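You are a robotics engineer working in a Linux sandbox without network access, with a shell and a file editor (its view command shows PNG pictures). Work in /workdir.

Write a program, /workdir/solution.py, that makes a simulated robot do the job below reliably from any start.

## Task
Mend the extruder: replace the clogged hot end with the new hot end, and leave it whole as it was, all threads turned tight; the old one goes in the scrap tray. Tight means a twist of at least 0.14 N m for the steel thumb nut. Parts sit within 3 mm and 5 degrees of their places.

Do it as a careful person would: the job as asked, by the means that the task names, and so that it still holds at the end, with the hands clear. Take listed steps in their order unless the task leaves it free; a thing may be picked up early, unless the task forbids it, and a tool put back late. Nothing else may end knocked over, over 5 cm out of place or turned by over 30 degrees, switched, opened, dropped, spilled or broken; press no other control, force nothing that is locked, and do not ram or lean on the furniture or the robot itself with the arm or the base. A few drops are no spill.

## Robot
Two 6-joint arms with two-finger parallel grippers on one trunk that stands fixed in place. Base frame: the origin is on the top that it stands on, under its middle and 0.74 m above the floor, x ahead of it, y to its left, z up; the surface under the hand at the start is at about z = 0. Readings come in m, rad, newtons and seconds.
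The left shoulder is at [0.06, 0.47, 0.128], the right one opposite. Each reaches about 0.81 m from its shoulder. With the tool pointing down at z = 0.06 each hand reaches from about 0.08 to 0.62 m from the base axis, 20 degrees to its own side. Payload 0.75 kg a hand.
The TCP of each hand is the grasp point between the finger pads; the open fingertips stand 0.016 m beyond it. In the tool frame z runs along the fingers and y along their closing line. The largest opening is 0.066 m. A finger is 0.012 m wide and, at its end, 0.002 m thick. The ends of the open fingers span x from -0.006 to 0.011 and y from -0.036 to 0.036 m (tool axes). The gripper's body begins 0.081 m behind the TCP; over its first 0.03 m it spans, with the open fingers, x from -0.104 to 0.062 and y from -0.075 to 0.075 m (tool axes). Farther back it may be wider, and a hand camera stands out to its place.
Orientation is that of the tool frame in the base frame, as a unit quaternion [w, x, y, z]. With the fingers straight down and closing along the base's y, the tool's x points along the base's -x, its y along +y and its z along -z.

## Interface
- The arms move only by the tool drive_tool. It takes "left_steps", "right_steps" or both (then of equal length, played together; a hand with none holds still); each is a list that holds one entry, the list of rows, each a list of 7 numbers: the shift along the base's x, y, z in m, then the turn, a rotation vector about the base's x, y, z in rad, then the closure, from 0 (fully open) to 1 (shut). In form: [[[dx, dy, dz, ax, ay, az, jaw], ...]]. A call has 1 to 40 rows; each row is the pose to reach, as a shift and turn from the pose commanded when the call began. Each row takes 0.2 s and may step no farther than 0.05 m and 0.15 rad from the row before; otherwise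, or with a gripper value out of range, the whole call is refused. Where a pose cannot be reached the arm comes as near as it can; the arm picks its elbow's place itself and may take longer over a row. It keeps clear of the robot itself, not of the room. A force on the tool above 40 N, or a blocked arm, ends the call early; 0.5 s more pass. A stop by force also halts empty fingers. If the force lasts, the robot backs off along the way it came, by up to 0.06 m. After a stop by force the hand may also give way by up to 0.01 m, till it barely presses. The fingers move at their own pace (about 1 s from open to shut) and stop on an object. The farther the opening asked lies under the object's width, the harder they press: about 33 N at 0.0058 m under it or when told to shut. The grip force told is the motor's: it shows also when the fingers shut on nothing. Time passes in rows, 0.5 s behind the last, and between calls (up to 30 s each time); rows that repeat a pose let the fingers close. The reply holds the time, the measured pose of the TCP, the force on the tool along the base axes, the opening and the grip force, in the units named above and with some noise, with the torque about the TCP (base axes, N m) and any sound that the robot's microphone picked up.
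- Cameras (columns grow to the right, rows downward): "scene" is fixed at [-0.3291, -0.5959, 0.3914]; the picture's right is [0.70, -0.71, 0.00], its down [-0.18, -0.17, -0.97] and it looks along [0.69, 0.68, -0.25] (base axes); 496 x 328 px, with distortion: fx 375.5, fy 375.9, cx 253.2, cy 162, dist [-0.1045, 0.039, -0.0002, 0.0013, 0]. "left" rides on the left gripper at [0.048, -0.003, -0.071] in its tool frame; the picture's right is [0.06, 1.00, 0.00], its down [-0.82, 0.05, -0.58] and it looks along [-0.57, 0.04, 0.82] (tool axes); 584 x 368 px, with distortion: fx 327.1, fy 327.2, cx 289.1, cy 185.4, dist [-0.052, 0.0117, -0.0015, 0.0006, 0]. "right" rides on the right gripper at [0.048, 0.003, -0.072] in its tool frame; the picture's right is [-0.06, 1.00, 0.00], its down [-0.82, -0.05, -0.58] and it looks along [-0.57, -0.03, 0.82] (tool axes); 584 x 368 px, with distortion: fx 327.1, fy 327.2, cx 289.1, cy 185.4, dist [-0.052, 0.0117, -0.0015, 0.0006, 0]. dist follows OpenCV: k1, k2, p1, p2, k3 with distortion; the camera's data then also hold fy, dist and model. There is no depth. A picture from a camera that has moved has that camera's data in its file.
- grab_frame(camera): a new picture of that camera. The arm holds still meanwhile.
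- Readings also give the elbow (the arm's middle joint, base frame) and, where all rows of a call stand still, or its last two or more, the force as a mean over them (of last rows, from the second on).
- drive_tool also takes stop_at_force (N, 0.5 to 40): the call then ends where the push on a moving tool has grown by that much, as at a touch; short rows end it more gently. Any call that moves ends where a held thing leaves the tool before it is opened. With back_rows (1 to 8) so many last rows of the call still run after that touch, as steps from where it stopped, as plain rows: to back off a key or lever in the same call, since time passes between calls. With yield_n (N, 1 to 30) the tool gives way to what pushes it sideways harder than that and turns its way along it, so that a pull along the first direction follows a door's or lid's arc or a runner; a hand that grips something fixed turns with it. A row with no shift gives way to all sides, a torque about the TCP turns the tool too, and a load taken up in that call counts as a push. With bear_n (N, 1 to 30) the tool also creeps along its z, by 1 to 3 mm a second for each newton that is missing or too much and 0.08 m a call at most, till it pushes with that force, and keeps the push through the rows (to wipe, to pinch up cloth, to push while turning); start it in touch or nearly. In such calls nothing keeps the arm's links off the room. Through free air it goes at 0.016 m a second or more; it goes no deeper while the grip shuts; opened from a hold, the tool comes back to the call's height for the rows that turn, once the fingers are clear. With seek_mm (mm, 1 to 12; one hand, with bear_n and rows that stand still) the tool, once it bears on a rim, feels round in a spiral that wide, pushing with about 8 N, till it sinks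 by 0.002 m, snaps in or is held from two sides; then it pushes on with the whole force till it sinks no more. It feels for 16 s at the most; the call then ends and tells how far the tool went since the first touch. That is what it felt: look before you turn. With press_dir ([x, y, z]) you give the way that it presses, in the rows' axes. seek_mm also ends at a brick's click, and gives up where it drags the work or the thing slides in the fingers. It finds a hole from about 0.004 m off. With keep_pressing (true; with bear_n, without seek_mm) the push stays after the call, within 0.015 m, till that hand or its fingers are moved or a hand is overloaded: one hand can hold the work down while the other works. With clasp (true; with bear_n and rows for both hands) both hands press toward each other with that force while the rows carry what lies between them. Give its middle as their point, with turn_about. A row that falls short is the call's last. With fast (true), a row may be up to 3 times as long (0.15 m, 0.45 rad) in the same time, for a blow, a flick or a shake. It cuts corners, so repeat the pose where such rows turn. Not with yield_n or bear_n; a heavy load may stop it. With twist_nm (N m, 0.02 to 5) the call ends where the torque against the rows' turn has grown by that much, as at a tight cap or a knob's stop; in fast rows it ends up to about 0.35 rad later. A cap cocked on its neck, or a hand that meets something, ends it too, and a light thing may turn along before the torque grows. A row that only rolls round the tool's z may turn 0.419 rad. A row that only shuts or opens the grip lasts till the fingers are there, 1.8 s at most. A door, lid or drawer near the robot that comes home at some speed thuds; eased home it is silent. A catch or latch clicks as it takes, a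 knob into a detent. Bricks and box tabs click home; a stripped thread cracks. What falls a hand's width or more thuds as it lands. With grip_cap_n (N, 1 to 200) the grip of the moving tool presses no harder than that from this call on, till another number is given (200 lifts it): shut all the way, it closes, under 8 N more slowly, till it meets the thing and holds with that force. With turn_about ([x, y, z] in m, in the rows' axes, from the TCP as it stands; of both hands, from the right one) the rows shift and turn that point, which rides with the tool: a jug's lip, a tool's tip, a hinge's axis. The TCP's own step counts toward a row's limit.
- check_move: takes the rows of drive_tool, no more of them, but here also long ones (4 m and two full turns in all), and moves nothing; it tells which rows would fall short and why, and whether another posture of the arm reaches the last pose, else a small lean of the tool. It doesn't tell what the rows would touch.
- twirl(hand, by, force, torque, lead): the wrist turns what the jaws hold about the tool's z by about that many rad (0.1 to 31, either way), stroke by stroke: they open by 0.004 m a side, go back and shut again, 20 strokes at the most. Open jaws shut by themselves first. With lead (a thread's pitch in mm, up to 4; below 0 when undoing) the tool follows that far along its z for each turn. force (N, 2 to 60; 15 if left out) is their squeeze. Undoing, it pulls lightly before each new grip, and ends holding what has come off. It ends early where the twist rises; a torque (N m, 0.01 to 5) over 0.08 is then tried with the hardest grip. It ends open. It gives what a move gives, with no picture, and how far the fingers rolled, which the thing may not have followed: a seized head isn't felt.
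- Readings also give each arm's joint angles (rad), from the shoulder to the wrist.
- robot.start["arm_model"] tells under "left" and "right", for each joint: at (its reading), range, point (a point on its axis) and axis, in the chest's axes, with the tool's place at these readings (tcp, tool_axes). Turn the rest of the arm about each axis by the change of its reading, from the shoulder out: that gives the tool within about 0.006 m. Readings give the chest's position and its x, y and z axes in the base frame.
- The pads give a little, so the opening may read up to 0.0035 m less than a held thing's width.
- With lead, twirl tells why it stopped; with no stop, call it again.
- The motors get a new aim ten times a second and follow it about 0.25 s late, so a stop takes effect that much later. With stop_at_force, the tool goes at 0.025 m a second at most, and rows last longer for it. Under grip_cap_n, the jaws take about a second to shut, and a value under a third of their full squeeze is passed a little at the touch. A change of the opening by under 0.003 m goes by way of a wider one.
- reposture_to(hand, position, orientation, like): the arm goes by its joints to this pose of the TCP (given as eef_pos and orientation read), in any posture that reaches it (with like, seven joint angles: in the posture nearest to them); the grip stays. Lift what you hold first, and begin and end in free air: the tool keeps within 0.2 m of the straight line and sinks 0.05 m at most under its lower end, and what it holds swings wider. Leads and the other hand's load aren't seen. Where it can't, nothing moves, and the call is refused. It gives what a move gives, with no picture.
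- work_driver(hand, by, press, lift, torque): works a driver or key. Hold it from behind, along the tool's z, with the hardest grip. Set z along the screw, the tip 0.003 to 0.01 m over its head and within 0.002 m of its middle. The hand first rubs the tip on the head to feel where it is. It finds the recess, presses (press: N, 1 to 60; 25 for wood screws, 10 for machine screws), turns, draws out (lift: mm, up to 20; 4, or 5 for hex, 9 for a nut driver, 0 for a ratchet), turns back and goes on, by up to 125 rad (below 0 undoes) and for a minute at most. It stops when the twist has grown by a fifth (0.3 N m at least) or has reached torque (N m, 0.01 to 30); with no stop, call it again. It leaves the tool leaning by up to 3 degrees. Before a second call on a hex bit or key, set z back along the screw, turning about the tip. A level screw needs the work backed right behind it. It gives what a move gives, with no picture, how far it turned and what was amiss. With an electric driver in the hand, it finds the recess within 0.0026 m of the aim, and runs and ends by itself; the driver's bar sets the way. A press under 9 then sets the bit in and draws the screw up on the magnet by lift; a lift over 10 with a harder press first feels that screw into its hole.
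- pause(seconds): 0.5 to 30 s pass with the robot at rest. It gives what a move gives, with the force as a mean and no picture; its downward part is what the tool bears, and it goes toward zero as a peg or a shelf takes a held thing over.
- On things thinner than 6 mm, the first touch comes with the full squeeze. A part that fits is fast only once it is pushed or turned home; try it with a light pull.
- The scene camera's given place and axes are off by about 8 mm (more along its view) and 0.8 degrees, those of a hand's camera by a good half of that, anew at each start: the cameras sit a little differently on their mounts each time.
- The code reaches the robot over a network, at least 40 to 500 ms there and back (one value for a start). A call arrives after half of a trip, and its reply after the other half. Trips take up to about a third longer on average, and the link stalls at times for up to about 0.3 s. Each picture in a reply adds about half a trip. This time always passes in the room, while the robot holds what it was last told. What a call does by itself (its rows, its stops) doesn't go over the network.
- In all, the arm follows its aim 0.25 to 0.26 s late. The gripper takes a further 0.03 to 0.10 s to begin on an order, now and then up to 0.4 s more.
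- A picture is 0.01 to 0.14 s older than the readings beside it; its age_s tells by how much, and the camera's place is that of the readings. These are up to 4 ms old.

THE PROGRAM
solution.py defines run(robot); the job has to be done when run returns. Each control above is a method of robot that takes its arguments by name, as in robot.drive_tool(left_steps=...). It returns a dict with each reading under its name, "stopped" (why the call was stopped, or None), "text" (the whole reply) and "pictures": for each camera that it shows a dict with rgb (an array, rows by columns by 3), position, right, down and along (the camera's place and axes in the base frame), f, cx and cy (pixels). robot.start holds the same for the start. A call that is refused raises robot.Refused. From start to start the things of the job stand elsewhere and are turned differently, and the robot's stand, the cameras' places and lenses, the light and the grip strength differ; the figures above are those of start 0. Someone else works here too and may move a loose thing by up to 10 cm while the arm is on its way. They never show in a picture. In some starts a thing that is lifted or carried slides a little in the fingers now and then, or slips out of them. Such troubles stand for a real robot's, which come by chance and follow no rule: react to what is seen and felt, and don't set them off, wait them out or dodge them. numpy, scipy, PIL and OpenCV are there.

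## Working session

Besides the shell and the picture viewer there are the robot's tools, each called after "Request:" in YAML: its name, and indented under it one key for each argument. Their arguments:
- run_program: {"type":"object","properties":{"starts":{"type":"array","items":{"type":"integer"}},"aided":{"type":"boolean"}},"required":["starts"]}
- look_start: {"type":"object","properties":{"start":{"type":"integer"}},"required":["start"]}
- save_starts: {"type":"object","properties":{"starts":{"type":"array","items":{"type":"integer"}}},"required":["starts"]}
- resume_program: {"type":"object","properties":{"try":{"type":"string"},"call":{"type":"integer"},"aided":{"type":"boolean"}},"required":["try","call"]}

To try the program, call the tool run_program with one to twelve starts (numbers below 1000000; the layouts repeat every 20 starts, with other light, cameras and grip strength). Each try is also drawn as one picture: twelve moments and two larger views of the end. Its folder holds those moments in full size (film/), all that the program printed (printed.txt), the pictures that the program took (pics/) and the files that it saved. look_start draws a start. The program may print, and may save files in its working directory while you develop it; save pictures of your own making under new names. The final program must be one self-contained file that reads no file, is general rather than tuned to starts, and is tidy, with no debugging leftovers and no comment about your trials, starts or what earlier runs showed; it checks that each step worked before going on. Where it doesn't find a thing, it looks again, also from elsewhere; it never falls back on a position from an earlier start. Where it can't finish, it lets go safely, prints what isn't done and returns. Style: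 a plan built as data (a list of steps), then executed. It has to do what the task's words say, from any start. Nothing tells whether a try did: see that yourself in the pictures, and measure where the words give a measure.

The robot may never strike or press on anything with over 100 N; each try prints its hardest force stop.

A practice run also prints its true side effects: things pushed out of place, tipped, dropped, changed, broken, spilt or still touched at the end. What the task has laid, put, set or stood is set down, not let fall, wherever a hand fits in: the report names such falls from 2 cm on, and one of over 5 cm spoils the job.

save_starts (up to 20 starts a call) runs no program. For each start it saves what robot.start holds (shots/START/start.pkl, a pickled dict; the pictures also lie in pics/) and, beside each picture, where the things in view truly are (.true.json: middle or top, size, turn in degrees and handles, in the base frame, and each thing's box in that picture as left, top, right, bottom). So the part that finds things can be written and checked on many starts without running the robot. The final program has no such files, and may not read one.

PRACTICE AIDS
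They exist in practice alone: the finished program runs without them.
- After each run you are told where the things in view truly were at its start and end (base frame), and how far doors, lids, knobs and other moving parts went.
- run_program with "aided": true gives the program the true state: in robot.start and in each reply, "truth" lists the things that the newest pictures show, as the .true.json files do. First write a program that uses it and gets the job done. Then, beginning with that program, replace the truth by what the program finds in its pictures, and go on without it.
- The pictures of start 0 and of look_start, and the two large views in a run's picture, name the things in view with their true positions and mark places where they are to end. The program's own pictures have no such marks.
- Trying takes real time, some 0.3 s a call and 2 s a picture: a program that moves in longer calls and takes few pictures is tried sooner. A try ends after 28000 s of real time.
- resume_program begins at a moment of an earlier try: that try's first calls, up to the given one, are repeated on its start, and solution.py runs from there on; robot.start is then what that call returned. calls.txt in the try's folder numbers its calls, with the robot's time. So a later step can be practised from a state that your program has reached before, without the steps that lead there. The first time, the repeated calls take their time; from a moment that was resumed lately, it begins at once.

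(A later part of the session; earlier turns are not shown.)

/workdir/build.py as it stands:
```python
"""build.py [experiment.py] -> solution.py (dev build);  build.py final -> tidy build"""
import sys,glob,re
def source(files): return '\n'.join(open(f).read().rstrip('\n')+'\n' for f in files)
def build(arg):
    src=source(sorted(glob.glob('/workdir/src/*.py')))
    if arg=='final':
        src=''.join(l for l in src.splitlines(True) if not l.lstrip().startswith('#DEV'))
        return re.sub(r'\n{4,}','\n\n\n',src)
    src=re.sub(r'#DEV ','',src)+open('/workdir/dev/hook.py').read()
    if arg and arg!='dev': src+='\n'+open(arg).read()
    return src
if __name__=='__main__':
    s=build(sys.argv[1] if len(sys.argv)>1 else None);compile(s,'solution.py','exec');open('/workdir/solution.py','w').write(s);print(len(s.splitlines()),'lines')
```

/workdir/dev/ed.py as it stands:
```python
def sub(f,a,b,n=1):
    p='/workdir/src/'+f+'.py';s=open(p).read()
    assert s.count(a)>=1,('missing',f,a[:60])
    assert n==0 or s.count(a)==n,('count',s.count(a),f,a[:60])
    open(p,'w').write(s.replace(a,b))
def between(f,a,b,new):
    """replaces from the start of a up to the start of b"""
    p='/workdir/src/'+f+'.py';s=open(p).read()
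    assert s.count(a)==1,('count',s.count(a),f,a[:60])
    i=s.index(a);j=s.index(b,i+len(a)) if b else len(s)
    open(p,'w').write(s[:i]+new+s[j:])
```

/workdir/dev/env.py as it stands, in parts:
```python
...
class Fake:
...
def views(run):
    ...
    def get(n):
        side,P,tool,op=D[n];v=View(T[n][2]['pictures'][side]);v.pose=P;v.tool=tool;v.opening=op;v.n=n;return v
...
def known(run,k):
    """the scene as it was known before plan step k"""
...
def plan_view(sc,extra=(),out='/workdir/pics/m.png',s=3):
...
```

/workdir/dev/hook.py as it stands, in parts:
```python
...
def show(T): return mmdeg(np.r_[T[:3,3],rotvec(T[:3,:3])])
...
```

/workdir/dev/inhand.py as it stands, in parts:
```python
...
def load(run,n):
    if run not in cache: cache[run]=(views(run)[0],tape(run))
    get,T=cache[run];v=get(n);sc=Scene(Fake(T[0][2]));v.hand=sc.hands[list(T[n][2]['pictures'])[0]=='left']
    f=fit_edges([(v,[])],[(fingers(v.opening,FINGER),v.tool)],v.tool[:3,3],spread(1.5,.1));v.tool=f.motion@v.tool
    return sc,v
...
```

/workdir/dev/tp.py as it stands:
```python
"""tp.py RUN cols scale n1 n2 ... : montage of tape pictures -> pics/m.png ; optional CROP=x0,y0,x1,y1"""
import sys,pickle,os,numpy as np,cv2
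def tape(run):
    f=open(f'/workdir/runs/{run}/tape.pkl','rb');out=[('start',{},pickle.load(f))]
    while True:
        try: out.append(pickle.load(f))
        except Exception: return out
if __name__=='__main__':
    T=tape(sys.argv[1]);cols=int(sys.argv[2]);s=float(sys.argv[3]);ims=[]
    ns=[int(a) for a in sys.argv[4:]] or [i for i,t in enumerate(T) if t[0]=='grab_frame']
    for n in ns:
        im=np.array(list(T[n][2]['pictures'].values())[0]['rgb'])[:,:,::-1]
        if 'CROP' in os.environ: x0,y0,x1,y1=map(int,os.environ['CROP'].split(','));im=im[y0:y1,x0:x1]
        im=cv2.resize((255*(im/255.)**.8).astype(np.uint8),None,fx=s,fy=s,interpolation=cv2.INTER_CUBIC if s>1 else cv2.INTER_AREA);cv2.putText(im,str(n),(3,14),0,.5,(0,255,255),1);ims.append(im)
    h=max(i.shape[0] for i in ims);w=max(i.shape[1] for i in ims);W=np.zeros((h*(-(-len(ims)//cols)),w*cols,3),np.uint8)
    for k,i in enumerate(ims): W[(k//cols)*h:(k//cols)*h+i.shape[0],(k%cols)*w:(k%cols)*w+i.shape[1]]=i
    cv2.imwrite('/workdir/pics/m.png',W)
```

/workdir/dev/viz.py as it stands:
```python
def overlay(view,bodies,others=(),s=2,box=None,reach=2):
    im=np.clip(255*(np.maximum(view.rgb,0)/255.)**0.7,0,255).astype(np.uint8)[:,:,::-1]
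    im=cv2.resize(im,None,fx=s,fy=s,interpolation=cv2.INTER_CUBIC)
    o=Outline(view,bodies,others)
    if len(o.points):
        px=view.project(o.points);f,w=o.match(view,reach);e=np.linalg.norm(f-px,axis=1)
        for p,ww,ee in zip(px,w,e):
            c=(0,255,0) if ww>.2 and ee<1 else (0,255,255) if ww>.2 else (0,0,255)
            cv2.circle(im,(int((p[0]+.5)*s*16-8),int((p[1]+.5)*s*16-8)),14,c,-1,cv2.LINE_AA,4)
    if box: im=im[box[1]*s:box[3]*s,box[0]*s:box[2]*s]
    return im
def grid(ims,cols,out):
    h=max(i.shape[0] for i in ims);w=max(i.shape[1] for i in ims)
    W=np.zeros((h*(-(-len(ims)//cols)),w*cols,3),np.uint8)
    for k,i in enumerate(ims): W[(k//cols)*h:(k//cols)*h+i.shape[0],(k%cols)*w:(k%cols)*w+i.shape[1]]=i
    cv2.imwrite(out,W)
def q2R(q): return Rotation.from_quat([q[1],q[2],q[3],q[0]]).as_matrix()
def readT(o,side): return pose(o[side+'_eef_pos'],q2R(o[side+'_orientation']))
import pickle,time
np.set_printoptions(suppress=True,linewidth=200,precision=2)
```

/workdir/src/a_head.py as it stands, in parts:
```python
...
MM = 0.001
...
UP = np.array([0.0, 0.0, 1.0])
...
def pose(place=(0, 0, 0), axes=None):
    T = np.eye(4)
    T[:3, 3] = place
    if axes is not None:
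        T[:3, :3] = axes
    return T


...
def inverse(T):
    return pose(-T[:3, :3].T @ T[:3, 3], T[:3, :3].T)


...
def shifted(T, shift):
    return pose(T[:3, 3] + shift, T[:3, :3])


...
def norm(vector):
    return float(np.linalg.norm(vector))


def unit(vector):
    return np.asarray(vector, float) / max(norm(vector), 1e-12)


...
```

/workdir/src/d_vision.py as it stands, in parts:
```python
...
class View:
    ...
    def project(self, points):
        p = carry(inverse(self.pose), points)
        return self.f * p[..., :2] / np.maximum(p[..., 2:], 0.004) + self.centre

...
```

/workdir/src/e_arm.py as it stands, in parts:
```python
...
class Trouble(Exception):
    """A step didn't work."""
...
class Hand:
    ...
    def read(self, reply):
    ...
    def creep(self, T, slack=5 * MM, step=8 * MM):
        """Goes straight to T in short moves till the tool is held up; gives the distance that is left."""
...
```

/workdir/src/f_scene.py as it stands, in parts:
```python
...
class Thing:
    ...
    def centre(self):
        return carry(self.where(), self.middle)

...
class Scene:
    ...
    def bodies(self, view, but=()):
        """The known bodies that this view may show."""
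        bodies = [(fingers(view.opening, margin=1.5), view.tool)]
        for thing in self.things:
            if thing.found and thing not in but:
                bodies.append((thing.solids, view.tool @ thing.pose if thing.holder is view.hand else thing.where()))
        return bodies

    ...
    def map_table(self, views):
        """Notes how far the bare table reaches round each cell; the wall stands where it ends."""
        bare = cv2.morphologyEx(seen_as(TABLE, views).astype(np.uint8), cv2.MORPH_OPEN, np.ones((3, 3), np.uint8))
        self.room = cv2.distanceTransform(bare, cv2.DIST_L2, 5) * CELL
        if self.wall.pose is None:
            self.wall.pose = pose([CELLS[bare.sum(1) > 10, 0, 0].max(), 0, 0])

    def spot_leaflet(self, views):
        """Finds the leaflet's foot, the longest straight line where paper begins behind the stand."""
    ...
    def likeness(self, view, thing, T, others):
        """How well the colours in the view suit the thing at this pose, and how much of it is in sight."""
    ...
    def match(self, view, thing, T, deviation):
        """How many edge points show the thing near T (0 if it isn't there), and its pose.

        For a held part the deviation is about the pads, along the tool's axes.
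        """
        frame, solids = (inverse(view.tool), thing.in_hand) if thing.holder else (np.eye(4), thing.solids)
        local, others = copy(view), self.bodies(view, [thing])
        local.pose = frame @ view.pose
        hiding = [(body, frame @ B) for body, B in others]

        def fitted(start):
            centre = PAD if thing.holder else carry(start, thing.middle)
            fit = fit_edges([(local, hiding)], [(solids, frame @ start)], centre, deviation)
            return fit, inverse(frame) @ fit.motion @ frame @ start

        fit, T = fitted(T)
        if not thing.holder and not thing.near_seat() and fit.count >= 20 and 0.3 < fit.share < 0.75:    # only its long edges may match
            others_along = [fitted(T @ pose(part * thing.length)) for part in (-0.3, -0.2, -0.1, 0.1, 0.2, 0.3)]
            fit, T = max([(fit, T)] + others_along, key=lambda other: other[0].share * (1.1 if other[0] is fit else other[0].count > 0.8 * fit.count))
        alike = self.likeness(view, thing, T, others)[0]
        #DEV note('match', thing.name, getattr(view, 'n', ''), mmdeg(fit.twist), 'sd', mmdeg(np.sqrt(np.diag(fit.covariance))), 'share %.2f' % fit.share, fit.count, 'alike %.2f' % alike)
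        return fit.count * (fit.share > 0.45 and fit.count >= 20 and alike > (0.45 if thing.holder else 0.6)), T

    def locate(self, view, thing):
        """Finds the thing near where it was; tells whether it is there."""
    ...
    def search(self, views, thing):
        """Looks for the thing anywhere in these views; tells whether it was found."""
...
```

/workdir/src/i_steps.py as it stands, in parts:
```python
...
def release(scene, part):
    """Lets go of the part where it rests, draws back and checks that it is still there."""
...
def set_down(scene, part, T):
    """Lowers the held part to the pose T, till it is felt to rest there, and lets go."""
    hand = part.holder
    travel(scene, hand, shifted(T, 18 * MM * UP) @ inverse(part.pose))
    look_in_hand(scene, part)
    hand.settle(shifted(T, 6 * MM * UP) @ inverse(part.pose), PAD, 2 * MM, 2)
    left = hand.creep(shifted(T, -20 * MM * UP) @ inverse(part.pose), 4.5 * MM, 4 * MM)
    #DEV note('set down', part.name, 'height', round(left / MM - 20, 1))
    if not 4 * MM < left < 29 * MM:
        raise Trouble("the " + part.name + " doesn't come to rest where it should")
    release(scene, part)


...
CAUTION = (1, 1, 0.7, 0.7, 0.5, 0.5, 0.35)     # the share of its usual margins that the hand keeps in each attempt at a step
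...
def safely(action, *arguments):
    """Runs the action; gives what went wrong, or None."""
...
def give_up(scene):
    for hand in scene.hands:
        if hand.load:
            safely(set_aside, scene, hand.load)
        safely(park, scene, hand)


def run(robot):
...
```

View /workdir/pics/m.png

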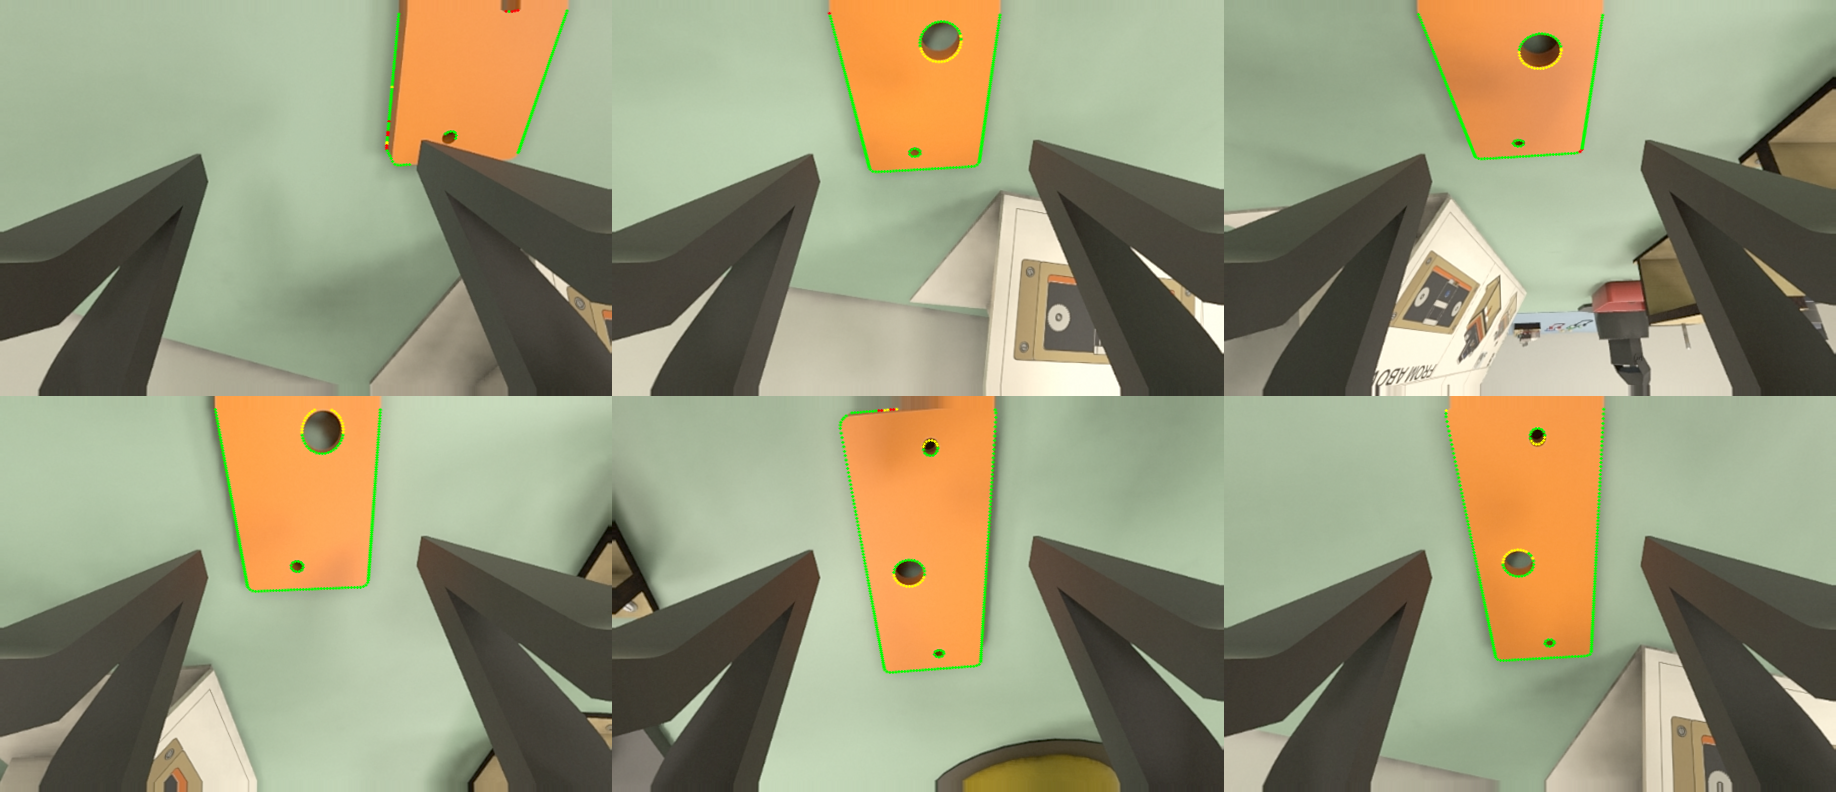

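```bash
cd /workdir && cat > /tmp/e.py <<'E'
import sys;sys.path.insert(0,'dev')
from ed import *
between('f_scene','''        fit, T = fitted(T)
''','''        alike = self.likeness(view, thing, T, others)[0]
        #DEV note('match\'''','''        fit, T = fitted(T)
        along = T[:3, :3] @ unit(thing.length)
        if not thing.holder and fit.count >= 20 and 0.3 < fit.share < 0.75 and along @ fit.covariance[:3, :3] @ along > MM ** 2:
            # Only its long edges match, so it may lie farther along them.
            for other, shown in [fitted(T @ pose(part * thing.length)) for part in (-0.1, 0.1, -0.2, 0.2, -0.3, 0.3)]:
                if other.share > fit.share + 0.05 and other.count > 0.8 * fit.count:
                    fit, T = other, shown
''')
sub('f_scene','''        length = thing.box[1] - thing.box[0]
        anchors = [thing.middle + part * length * UP for part in ((0, 0.2, -0.2) if length.argmax() == 2 else (0,))]
''','''        anchors = [thing.middle + part * thing.length for part in ((0, 0.2, -0.2) if thing.length[2] else (0,))]
''')
between('i_steps','''    left = hand.creep(shifted(T, -20 * MM * UP)''','''    release(scene, part)


def set_aside''','''    left = hand.creep(shifted(T, -7 * MM * UP) @ inverse(part.pose), 4.5 * MM, 4 * MM)
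    #DEV note('set down', part.name, 'height', round(left / MM - 7, 1))
    if left > 16 * MM:
        raise Trouble("the " + part.name + " doesn't come to rest where it should")
''')
sub('i_steps','''"""Lowers the held part to the pose T, till it is felt to rest there, and lets go."""''','''"""Lowers the held part to the pose T, till it rests there with a light push, and lets go."""''')
between('i_steps','''def give_up(scene):''','''def run(robot):''','''def empty_hands(scene):
    for hand in scene.hands:
        if hand.load:
            set_aside(scene, hand.load)


''')
between('i_steps','''        for scene.caution in CAUTION:''','''            print("Stopped''','''        for attempt, scene.caution in enumerate(CAUTION):
            trouble = safely(action, scene, *arguments)
            if trouble is None:
                break
            if safely(get_clear, scene):
                safely(get_clear, scene)
            if attempt >= 2 and attempt % 2 == 0:
                safely(empty_hands, scene)
        else:
            for hand in scene.hands:
                safely(park, scene, hand)
''')
E
python /tmp/e.py && tail -42 src/i_steps.py && cat > dev/t_find.py <<'E'
"""regression: survey finder and the hot end in the tray, on saved runs"""
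exec(open('/workdir/dev/env.py').read())
import re
def note(*a): pass
for r in sys.argv[1:]:
    try:
        sc=known(r,3);after=known(r,4);get,ns=views(r)
    except Exception as e: print(r,'skip',e);continue
    K=[pickle.load(open(f'/workdir/runs/{r}/known{k:02d}.pkl','rb'))['n'] for k in (3,4,8,9)]
    def V(a,b):
        out=[]
        for n in ns:
            if a<n<=b: v=get(n);v.hand=sc.hands[list(sc.tape[n][2]['pictures'])[0]=='left'];out.append(v)
        return out
    vs=V(K[0],K[1])[:14];t=time.time();sc.map_table(vs);sc.spot_leaflet(vs);line=r
    for a,b in ((sc.rack,after.rack),(sc.tray,after.tray),(sc.parts['new hot end'],after.parts['new hot end'])):
        ok=sc.search(vs,a);line+=' | %s %s'%(a.name[:4],'%.1f'%(norm(a.centre()-b.centre())/MM) if ok and b.found else (ok,b.found))
    line+=' %.0fs'%(time.time()-t)
    sc=known(r,9);p=sc.parts['clogged hot end'];end=p.centre();log=open(f'/workdir/runs/{r}/log.txt').read()
    n0=int(re.search(r'set down clogged hot end.*\n #(\d+)',log).group(1));line+=' || in tray:'
    for v in V(n0,K[3])[:4]:
        p.pose=None;ok=sc.search([v],p);line+=' %s'%('%.0f'%(norm(p.centre()-end)/MM) if ok else '-')
    print(line,flush=True)
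E
(OMP_NUM_THREADS=1 python dev/t_find.py 030_start40 030_start41 030_start42 030_start43 030_start45 030_start46 032_start44 032_start47 > /tmp/f0.txt 2>&1 & OMP_NUM_THREADS=1 python dev/t_find.py 032_start48 032_start49 032_start50 032_start62 033_start51 033_start52 033_start54 033_start55 033_start56 > /tmp/f1.txt 2>&1; wait); cat /tmp/f0.txt /tmp/f1.txt
```

```text
                continue
            hand.relax()
            hand.let_go().found = False
        if clearance(scene, hand, hand.q, hand.opening, berth=WIDE_BERTH) < 1 or hand.closure == 1:
            back_off(hand, min(max(hand.opening + 7 * MM * (hand.closure == 1), BESIDE_MOTOR), FULL_OPENING))


def safely(action, *arguments):
    """Runs the action; gives what went wrong, or None."""
    try:
        action(*arguments)
    except Exception as trouble:
        #DEV report(action, trouble, arguments[0].robot.n)
        return str(trouble)
    return None


def empty_hands(scene):
    for hand in scene.hands:
        if hand.load:
            set_aside(scene, hand.load)


def run(robot):
    #DEV robot = Tape(robot)
    scene = Scene(robot)
    for number, (title, action, *arguments) in enumerate(PLAN):
        #DEV note('=====', title, robot.n); keep(scene, number)
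        for attempt, scene.caution in enumerate(CAUTION):
            trouble = safely(action, scene, *arguments)
            if trouble is None:
                break
            if safely(get_clear, scene):
                safely(get_clear, scene)
            if attempt >= 2 and attempt % 2 == 0:
                safely(empty_hands, scene)
        else:
            for hand in scene.hands:
                safely(park, scene, hand)
            print("Stopped, because " + trouble + ". Not done: " + "; ".join(step[0] for step in PLAN[number:]) + ".")
            return
    print("The extruder is mended.")
030_start40 | rack 0.0 | tray 1.4 | new  0.0 17s || in tray: - -
030_start41 | rack 0.0 | tray 1.4 | new  0.0 20s || in tray: - 3
030_start42 | rack 0.0 | tray 5.3 | new  0.0 24s || in tray: 1
030_start43 | rack 0.0 | tray 3.7 | new  0.0 20s || in tray: 1
030_start45 | rack 0.0 | tray 0.8 | new  0.0 19s || in tray: 4 0
030_start46 | rack 0.0 | tray 2.7 | new  0.0 16s || in tray: 5 1
032_start44 | rack 0.0 | tray 0.0 | new  0.0 19s || in tray: 4
032_start47 | rack 0.0 | tray 4.9 | new  0.0 18s || in tray: 1
032_start48 | rack 0.0 | tray 5.3 | new  0.0 16s || in tray: 1
032_start49 | rack 0.0 | tray 3.2 | new  0.0 17s || in tray: 1
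032_start50 | rack 0.0 | tray 0.0 | new  0.0 24s || in tray: - 2
032_start62 | rack 0.0 | tray 0.0 | new  0.0 22s || in tray: 5
033_start51 | rack 0.0 | tray 3.2 | new  0.0 15s || in tray: - 0
033_start52 | rack 0.0 | tray 2.1 | new  0.0 17s || in tray: 5 1
033_start54 | rack 0.0 | tray 1.8 | new  0.0 15s || in tray: 1
033_start55 | rack 0.0 | tray 0.1 | new  0.0 16s || in tray: 3 1 2 -
033_start56 | rack 0.0 | tray 0.0 | new  0.0 20s || in tray: 0
```

```bash
cd /workdir && cat > /tmp/w.py <<'E'
exec(open('/workdir/dev/env.py').read())
import re
ims=[]
for r in ('030_start40','030_start41','032_start50','033_start51'):
    sc=known(r,9);get,ns=views(r);p=sc.parts['clogged hot end'];end=p.pose;log=open(f'/workdir/runs/{r}/log.txt').read()
    n0=int(re.search(r'set down clogged hot end.*\n #(\d+)',log).group(1))
    for n in [n for n in ns if n>n0][:2]:
        v=get(n);v.hand=sc.hands[list(sc.tape[n][2]['pictures'])[0]=='left'];p.pose=end
        print(r,n,sc.locate(v,p));px=v.project(p.centre()).astype(int)
        x,y=np.clip(px-[110,90],0,v.size-[220,180])
        ims.append(overlay(v,[(p.solids,p.pose)],sc.bodies(v,[p]),2,(x,y,x+220,y+180)))
grid(ims,4,'/workdir/pics/m.png')
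E
OMP_NUM_THREADS=1 python /tmp/w.py | cut -c1-170
```

```text
match clogged hot end 322 [ 0.09 -0.47  0.46 -0.   -0.02 -0.56] sd [0.41 1.9  1.15 0.67 1.91 0.59] share 0.43 29 alike 0.93
030_start40 322 False
match clogged hot end 324 [-0.01  0.12  0.34  0.45 -0.08 -0.22] sd [0.26 1.11 1.19 1.04 1.94 0.71] share 0.87 46 alike 0.98
030_start40 324 True
match clogged hot end 322 [-0.84  0.22  0.24 -0.52  0.22  1.58] sd [0.87 1.63 1.19 1.06 1.81 0.71] share 0.48 32 alike 0.95
030_start41 322 True
match clogged hot end 324 [ 0.15  0.84  0.23  0.18 -0.09  0.27] sd [0.4  1.39 1.29 1.5  1.88 0.98] share 0.84 42 alike 0.92
030_start41 324 True
match clogged hot end 327 [-1.02 -0.55  0.46 -0.46  0.3  -0.36] sd [0.95 1.63 1.24 1.29 1.76 0.73] share 0.35 27 alike 0.97
032_start50 327 False
match clogged hot end 329 [ 0.02  0.33  0.38 -0.26  0.12  0.2 ] sd [0.3  1.24 1.25 1.3  1.8  0.75] share 0.71 35 alike 0.97
032_start50 329 True
match clogged hot end 337 [ 0.12  0.48  0.23 -0.06  0.06 -0.33] sd [0.68 1.84 1.09 0.99 1.85 0.68] share 0.40 26 alike 0.91
033_start51 337 False
match clogged hot end 339 [-0.06  0.12  0.23  0.04 -0.06 -0.14] sd [0.18 0.57 1.18 1.21 1.85 0.53] share 0.89 75 alike 0.99
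033_start51 339 True
```

View /workdir/pics/m.png

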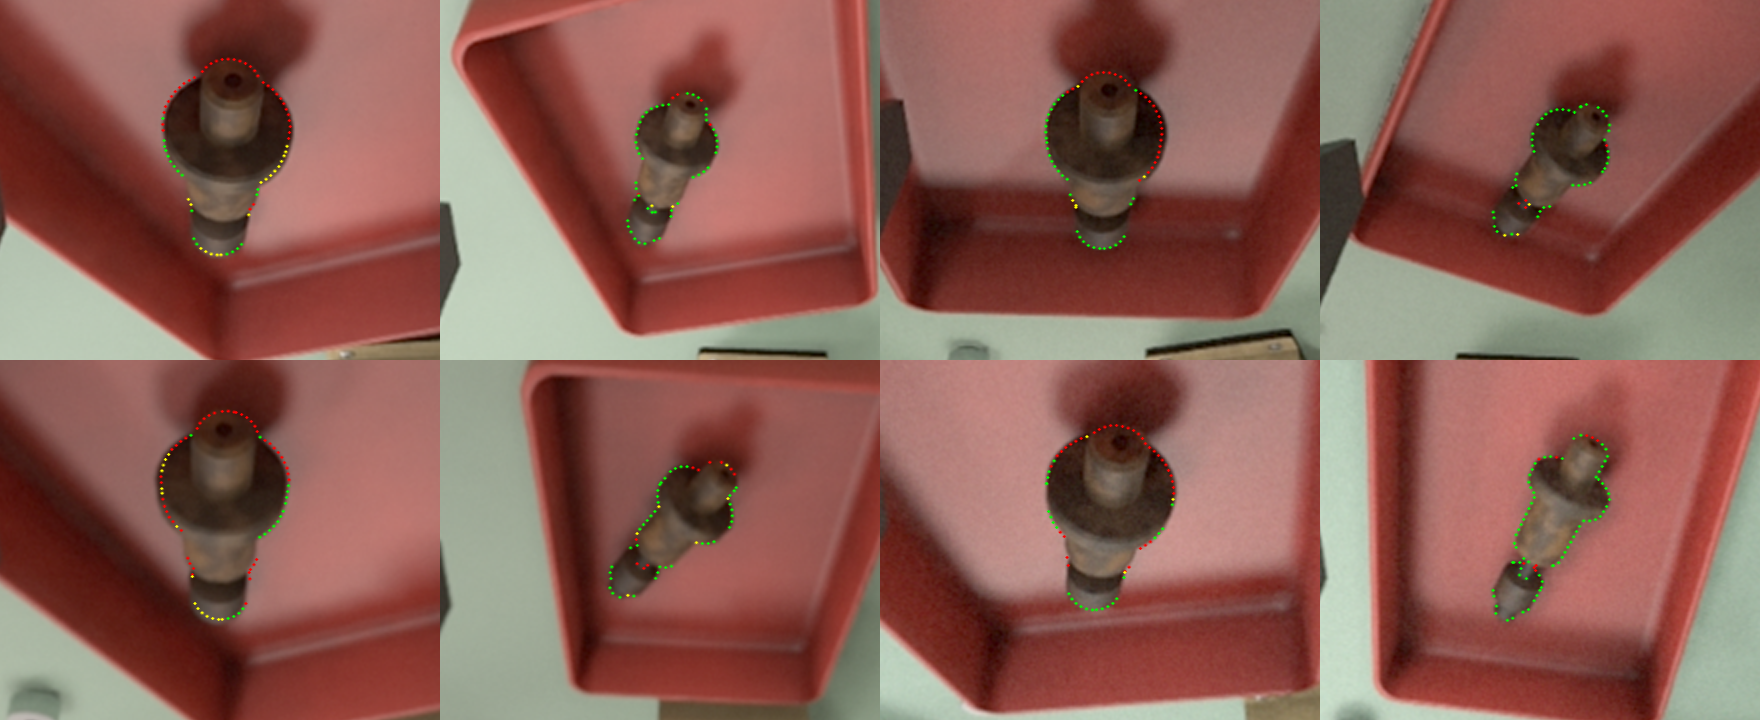

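```bash
cd /workdir && sed -i "s/for a,b in ((sc.rack,after.rack),(sc.tray,after.tray),/ref=known(r,9).tray;line+=' old tray %.1f'%(norm(ref.centre()-after.tray.centre())\/MM)\n    for a,b in ((sc.tray,ref),/; s/(sc.parts\['new hot end'\],after.parts\['new hot end'\])):/):/" dev/t_find.py && (OMP_NUM_THREADS=1 python dev/t_find.py 030_start42 030_start43 032_start47 > /tmp/f0.txt 2>&1 & OMP_NUM_THREADS=1 python dev/t_find.py 032_start48 032_start49 033_start51 > /tmp/f1.txt 2>&1; wait); cat /tmp/f0.txt /tmp/f1.txt; python build.py dev
```

```text
030_start42 old tray 4.2 | tray 6.5 7s || in tray: 1
030_start43 old tray 3.8 | tray 2.1 7s || in tray: 1
032_start47 old tray 4.6 | tray 6.6 7s || in tray: 1
032_start48 old tray 0.3 | tray 5.3 7s || in tray: 1
032_start49 old tray 3.7 | tray 6.2 6s || in tray: 1
033_start51 old tray 3.7 | tray 5.3 7s || in tray: - 0
2010 lines
```

Request:
run_program:
  starts: [53,54,57,58,59,63]

```text
start 53: the program ran to its end; ended at 1442 s after 670 calls; force stops 0; side effects: none; picture: runs/034_start53/film.png
truly, at the start (base frame, m): new hot end middle [0.195, -0.082, 0.011], turned -41.0 degrees; clamp plate middle [0.298, -0.09, 0.086], turned -90.0 degrees; motor unit middle [0.3, -0.09, 0.117], turned -90.0 degrees; steel thumb nut middle [0.302, -0.038, 0.104], turned -90.0 degrees; steel thumb nut middle [0.302, -0.142, 0.104], turned -90.0 degrees; scrap top [0.298, 0.129, 0.004], turned -108.0 degrees; extruder leaflet middle [0.476, -0.193, 0.133], turned -84.0 degrees; scrap tray middle [0.298, 0.129, 0.018], turned -108.0 degrees
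truly, at the end (base frame, m): new hot end middle [0.29, -0.09, 0.06], turned 114.0 degrees; clamp plate middle [0.298, -0.09, 0.086], turned -90.0 degrees; motor unit middle [0.301, -0.089, 0.117], turned -90.0 degrees; steel thumb nut middle [0.302, -0.038, 0.104], turned 44.0 degrees; steel thumb nut middle [0.302, -0.142, 0.104], turned 85.0 degrees; clogged hot end middle [0.293, 0.108, 0.015], turned -15.0 degrees; scrap top [0.299, 0.129, 0.004], turned -108.0 degrees; extruder leaflet middle [0.476, -0.193, 0.133], turned -84.0 degrees; scrap tray middle [0.299, 0.129, 0.018], turned -108.0 degrees
The extruder is mended.

start 54: the program ran to its end; ended at 1520 s after 733 calls; force stops 0; side effects: none; picture: runs/034_start54/film.png
truly, at the start (base frame, m): new hot end middle [0.268, -0.172, 0.011], turned -40.0 degrees; clamp plate middle [0.148, -0.09, 0.086], turned -90.0 degrees; motor unit middle [0.15, -0.09, 0.117], turned -90.0 degrees; steel thumb nut middle [0.152, -0.038, 0.104], turned -90.0 degrees; steel thumb nut middle [0.152, -0.142, 0.104], turned -90.0 degrees; scrap top [0.126, 0.202, 0.004], turned -87.0 degrees; yellow filament spool middle [0.45, -0.59, 0.03], turned -65.0 degrees; extruder leaflet middle [0.442, 0.014, 0.133], turned -81.0 degrees; scrap tray middle [0.126, 0.202, 0.018], turned -87.0 degrees
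truly, at the end (base frame, m): new hot end middle [0.14, -0.09, 0.06], turned 126.0 degrees; clamp plate middle [0.149, -0.09, 0.086], turned -90.0 degrees; motor unit middle [0.151, -0.089, 0.117], turned -90.0 degrees; steel thumb nut middle [0.152, -0.038, 0.104], turned 165.0 degrees; steel thumb nut middle [0.152, -0.142, 0.104], turned 105.0 degrees; clogged hot end middle [0.125, 0.205, 0.015], turned 176.0 degrees; scrap top [0.126, 0.202, 0.004], turned -87.0 degrees; scrap tray middle [0.126, 0.202, 0.018], turned -87.0 degrees; yellow filament spool middle [0.45, -0.59, 0.03], turned -65.0 degrees
The extruder is mended.

start 57: the program ran to its end; ended at 1607 s after 726 calls; force stops 0; side effects: none; picture: runs/034_start57/film.png
truly, at the start (base frame, m): new hot end middle [0.234, -0.056, 0.011], turned -17.0 degrees; clamp plate middle [0.148, -0.04, 0.086], turned -90.0 degrees; motor unit middle [0.15, -0.04, 0.117], turned -90.0 degrees; steel thumb nut middle [0.152, 0.012, 0.104], turned -90.0 degrees; steel thumb nut middle [0.152, -0.092, 0.104], turned -90.0 degrees; clogged hot end middle [0.14, -0.04, 0.06], turned -90.0 degrees; scrap top [0.185, 0.178, 0.004], turned -98.0 degrees; extruder leaflet middle [0.398, -0.028, 0.133], turned -89.0 degrees; scrap tray middle [0.185, 0.178, 0.018], turned -98.0 degrees
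truly, at the end (base frame, m): new hot end middle [0.141, -0.04, 0.06], turned 12.0 degrees; clamp plate middle [0.148, -0.039, 0.086], turned -90.0 degrees; motor unit middle [0.151, -0.039, 0.117], turned -90.0 degrees; steel thumb nut middle [0.152, 0.012, 0.104], turned -61.0 degrees; steel thumb nut middle [0.152, -0.092, 0.104], turned 92.0 degrees; clogged hot end middle [0.186, 0.172, 0.015], turned 120.0 degrees; scrap top [0.185, 0.175, 0.004], turned -98.0 degrees; yellow filament spool middle [0.45, -0.54, 0.03], turned -65.0 degrees; scrap tray middle [0.185, 0.175, 0.018], turned -98.0 degrees
The extruder is mended.

start 58: the program ran to its end; ended at 1549 s after 687 calls; force stops 0; side effects: none; picture: runs/034_start58/film.png
truly, at the start (base frame, m): new hot end middle [0.215, -0.166, 0.011], turned -28.0 degrees; clamp plate middle [0.248, 0.06, 0.086], turned -90.0 degrees; motor unit middle [0.25, 0.06, 0.117], turned -90.0 degrees; steel thumb nut middle [0.252, 0.112, 0.104], turned -90.0 degrees; steel thumb nut middle [0.252, 0.008, 0.104], turned -90.0 degrees; clogged hot end middle [0.24, 0.06, 0.06], turned -90.0 degrees; scrap top [0.308, 0.351, 0.004], turned -71.0 degrees; scrap tray middle [0.308, 0.351, 0.018], turned -71.0 degrees; extruder leaflet middle [0.55, 0.03, 0.133], turned -92.0 degrees
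truly, at the end (base frame, m): new hot end middle [0.24, 0.06, 0.06], turned 126.0 degrees; clamp plate middle [0.248, 0.06, 0.086], turned -90.0 degrees; motor unit middle [0.249, 0.06, 0.117], turned -90.0 degrees; steel thumb nut middle [0.252, 0.112, 0.104], turned -58.0 degrees; steel thumb nut middle [0.252, 0.008, 0.104], turned 72.0 degrees; clogged hot end middle [0.32, 0.322, 0.015], turned 6.0 degrees; scrap top [0.309, 0.349, 0.004], turned -71.0 degrees; scrap tray middle [0.309, 0.349, 0.018], turned -71.0 degrees; yellow filament spool middle [0.55, -0.44, 0.03], turned -65.0 degrees
The extruder is mended.

start 59: the program ran to its end; ended at 1316 s after 694 calls; force stops 0; side effects: none; picture: runs/034_start59/film.png
truly, at the start (base frame, m): new hot end middle [0.4, -0.137, 0.011], turned 103.0 degrees; clamp plate middle [0.298, -0.09, 0.086], turned -90.0 degrees; motor unit middle [0.3, -0.09, 0.117], turned -90.0 degrees; steel thumb nut middle [0.302, -0.038, 0.104], turned -90.0 degrees; steel thumb nut middle [0.302, -0.142, 0.104], turned -90.0 degrees; clogged hot end middle [0.29, -0.09, 0.06], turned -90.0 degrees; scrap top [0.412, 0.184, 0.004], turned -100.0 degrees; extruder leaflet middle [0.59, -0.133, 0.133], turned -92.0 degrees; scrap tray middle [0.412, 0.184, 0.018], turned -100.0 degrees
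truly, at the end (base frame, m): new hot end middle [0.29, -0.09, 0.06], turned 92.0 degrees; clamp plate middle [0.298, -0.09, 0.086], turned -90.0 degrees; motor unit middle [0.3, -0.09, 0.117], turned -90.0 degrees; steel thumb nut middle [0.302, -0.038, 0.104], turned -63.0 degrees; steel thumb nut middle [0.302, -0.142, 0.104], turned 98.0 degrees; clogged hot end middle [0.408, 0.159, 0.015], turned -7.0 degrees; scrap top [0.412, 0.183, 0.004], turned -100.0 degrees; scrap tray middle [0.412, 0.183, 0.018], turned -100.0 degrees
The extruder is mended.

start 63: the program ran to its end; ended at 874 s after 357 calls; force stops 0; side effects: none; picture: runs/034_start63/film.png
truly, at the start (base frame, m): new hot end middle [0.104, -0.216, 0.011], turned 137.0 degrees; clamp plate middle [0.148, -0.09, 0.086], turned -90.0 degrees; motor unit middle [0.15, -0.09, 0.117], turned -90.0 degrees; steel thumb nut middle [0.152, -0.038, 0.104], turned -90.0 degrees; steel thumb nut middle [0.152, -0.142, 0.104], turned -90.0 degrees; scrap top [0.275, 0.15, 0.004], turned -89.0 degrees; extruder leaflet middle [0.34, -0.22, 0.133], turned -90.0 degrees; yellow filament spool middle [0.45, -0.59, 0.03], turned -65.0 degrees; purple wire reel middle [0.48, 0.75, 0.015], turned 10.0 degrees; scrap tray middle [0.275, 0.15, 0.018], turned -89.0 degrees
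truly, at the end (base frame, m): new hot end middle [-0.131, -0.088, 0.011], turned -179.0 degrees; clamp plate middle [0.011, -0.25, 0.006], turned -60.0 degrees; motor unit middle [-0.151, -0.208, 0.025], turned -30.0 degrees; steel thumb nut middle [-0.05, -0.127, 0.006], turned -131.0 degrees; steel thumb nut middle [0.031, -0.127, 0.006], turned 126.0 degrees; clogged hot end middle [0.273, 0.126, 0.015], turned 41.0 degrees; scrap top [0.275, 0.15, 0.004], turned -89.0 degrees; extruder leaflet middle [0.34, -0.22, 0.133], turned -90.0 degrees; scrap tray middle [0.275, 0.15, 0.018], turned -89.0 degrees; yellow filament spool middle [0.45, -0.59, 0.03], turned -65.0 degrees
trouble 357 put_on there is no free way for the left hand
trouble 357 put_on there is no free way for the left hand
trouble 357 put_on there is no free way for the left hand
trouble 357 put_on there is no free way for the left hand
trouble 357 put_on there is no free way for the left hand
trouble 357 put_on there is no free way for the left hand
trouble 357 put_on there is no free way for the left hand
Stopped, because there is no free way for the left hand. Not done: put in the new hot end; put on the clamp plate; put on the motor unit; screw on the right nut; screw on the left nut; take the hands away.
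```

```bash
cd /workdir && awk '/===== put in/,0' runs/034_start63/log.txt | grep -v "   settle\|creep" | cut -c1-170 | head -50; cat > /tmp/w.py <<'E'
exec(open('/workdir/dev/env.py').read())
sc=known('034_start63',9)
for t in sc.things: print(t.name,None if t.pose is None else show(t.pose))
plan_view(sc,s=4)
E
OMP_NUM_THREADS=1 python /tmp/w.py
```

```text
===== put in the new hot end 317
off seat new hot end [ -20.54 -112.96  -66.42  -40.9    39.49    0.  ]
best grip new hot end right [ -40.89 -123.67   24.58 -165.65  -70.32   -0.25] 22
 #318 775s drive l 26  F [-1.4, 0.6, -2.0] Tz -0.03 w 0.066 0.0  
travel right [ -40.99 -123.75   69.58] (27, np.float64(0.301))
 #319 784s drive r 40  F [0.3, -0.5, 3.2] Tz 0.05 w 0.066 0.1  
 #320 788s drive r 15  F [0.0, 2.8, -1.4] Tz -0.02 w 0.066 0.1  
 #321 pic right
match new hot end 321 [-0.77  0.99  0.96 -0.08  0.06 -0.68] sd [0.29 0.27 0.83 1.43 1.46 0.34] share 0.65 85 alike 0.82
 #322 791s drive r 2  F [0.5, 2.4, -1.1] Tz -0.04 w 0.028 0.0  
 #323 792s drive r 4  F [-0.3, 0.6, 0.0] Tz 0.02 w 0.028 0.0  
 #324 794s drive r 4  F [-0.3, -1.0, -2.4] Tz -0.02 w 0.028 0.0  
 #325 796s drive r 4  F [-1.6, -3.2, -0.6] Tz -0.01 w 0.028 0.2  
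 #326 797s drive r 4  F [0.7, 2.7, -1.3] Tz -0.01 w 0.028 0.2  
 #327 799s drive r 4  F [0.0, 2.7, -0.1] Tz -0.02 w 0.028 0.0  
 #328 800s drive r 4  F [-0.2, -0.3, -1.9] Tz 0.0 w 0.028 0.0  
 #329 802s drive r 4  F [0.3, 2.0, -3.0] Tz 0.02 w 0.028 0.0  
 #330 804s drive r 4  F [0.2, 1.1, -2.0] Tz -0.01 w 0.028 0.0  
 #331 805s drive r 4  F [-0.3, 0.7, -2.1] Tz -0.05 w 0.028 0.0  
 #332 807s drive r 4  F [0.1, 0.6, -2.0] Tz -0.01 w 0.028 0.1  
 #333 808s drive r 4  F [-1.0, -2.4, -0.2] Tz 0.01 w 0.028 0.1  
 #334 810s drive r 4  F [0.4, 2.4, -2.4] Tz -0.03 w 0.028 0.0  
 #335 812s drive r 4  F [0.0, -2.3, -0.8] Tz -0.03 w 0.028 0.0  
 #336 813s drive r 4  F [-0.3, -0.1, -2.5] Tz -0.03 w 0.028 0.0  
 #337 815s drive r 2  F [0.6, 1.3, 0.0] Tz 0.01 w 0.0167 33.4  
 #338 816s drive r 4  F [-0.6, -3.0, -0.3] Tz 0.0 w 0.0167 33.0  
 #339 818s drive r 4  F [0.2, 2.3, -0.5] Tz -0.01 w 0.0167 33.0  
 #340 820s drive r 4  F [0.0, 0.3, 1.9] Tz 0.03 w 0.0167 33.0  
 #341 821s drive r 4  F [0.3, 3.5, 0.2] Tz 0.01 w 0.0167 33.4  
 #342 823s drive r 4  F [-0.9, -1.3, -0.4] Tz 0.0 w 0.0167 33.5  
 #343 824s drive r 4  F [-0.5, -0.8, -1.4] Tz -0.02 w 0.0167 33.1  
 #344 pic right
match new hot end 344 [ 0.23  0.47  0.11  0.05 -0.63 -0.33] sd [0.31 0.2  0.77 1.95 0.78 0.35] share 0.71 64 alike 0.86
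match new hot end 344 [ 0.04  0.52  0.6   0.11  5.85 -0.23] sd [0.31 0.21 0.79 1.95 0.84 0.36] share 0.70 62 alike 0.85
match new hot end 344 [ 0.42  0.5  -0.39  0.06 -7.07 -0.23] sd [0.35 0.23 0.9  1.95 0.94 0.42] share 0.72 65 alike 0.86
in hand new hot end [ 0.62 -0.17 -1.93  0.15 -0.34 -0.06]
travel right [-279.87    4.46   40.79] (26, np.float64(0.126))
 #345 842s drive r 29  F [0.5, -0.5, -2.0] Tz 0.01 w 0.0167 32.8  
 #346 pic right
match new hot end 346 [ 0.02  0.09 -0.05  0.03  0.04  0.08] sd [0.25 0.18 0.67 1.94 0.71 0.33] share 0.75 67 alike 0.76
match new hot end 346 [-0.17  0.13  0.47  0.07  6.43  0.14] sd [0.27 0.18 0.77 1.95 0.88 0.32] share 0.75 66 alike 0.76
match new hot end 346 [ 0.1   0.16 -0.31  0.07 -6.65  0.18] sd [0.26 0.18 0.72 1.94 0.78 0.34] share 0.78 70 alike 0.74
in hand new hot end [ 0.64 -0.06 -1.99  0.18 -0.3   0.02]
 #347 845s drive r 4  F [0.5, -3.8, -2.3] Tz -0.01 w 0.0167 33.1  
 #348 846s drive r 4  F [0.2, 0.2, -1.7] Tz 0.02 w 0.0167 33.0  
 #349 848s drive r 4  F [1.4, -1.8, 1.4] Tz -0.01 w 0.0167 33.1  
 #350 850s drive r 4  F [1.7, -4.3, 2.7] Tz 0.02 w 0.0167 33.1  
set down new hot end height 1.2
 #351 851s drive r 1  F [2.6, -4.2, -1.4] Tz 0.01 w 0.0167 32.6  
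 #352 852s drive r 2  F [0.1, -0.6, -0.2] Tz 0.0 w 0.0277 0.1  
stand [0. 0. 0. 0. 0. 0.]
rack [  29.4  -219.63    0.18   -0.97    0.24 -179.97]
tray [126.11 241.64  -0.47   2.54   2.54  90.55]
right nut [-119.79  -37.05   -0.06    0.26   -0.96  149.73]
left nut [-200.43  -37.88   -0.16   -0.52    0.67 -119.89]
motor unit [-301.7  -119.12    1.53    0.18    0.39   60.07]
clamp plate [-138.49 -160.04    1.08    0.09   -0.58   30.16]
clogged hot end [123.64 237.74  20.06 -62.73 -63.05 -68.08]
new hot end [ -30.54 -112.96   13.58  -92.93  -39.47 -105.37]
trunk [-151.57   90.86    0.      0.      0.     -0.27]
foot of an arm [ -93.98 -379.33    0.      0.      0.     -0.27]
foot of an arm [-89.37 560.66   0.     0.     0.    -0.27]
wall [445.   0.   0.   0.   0.   0.]
leaflet [  97.  -137.5    0.     0.     0.     0. ]
```

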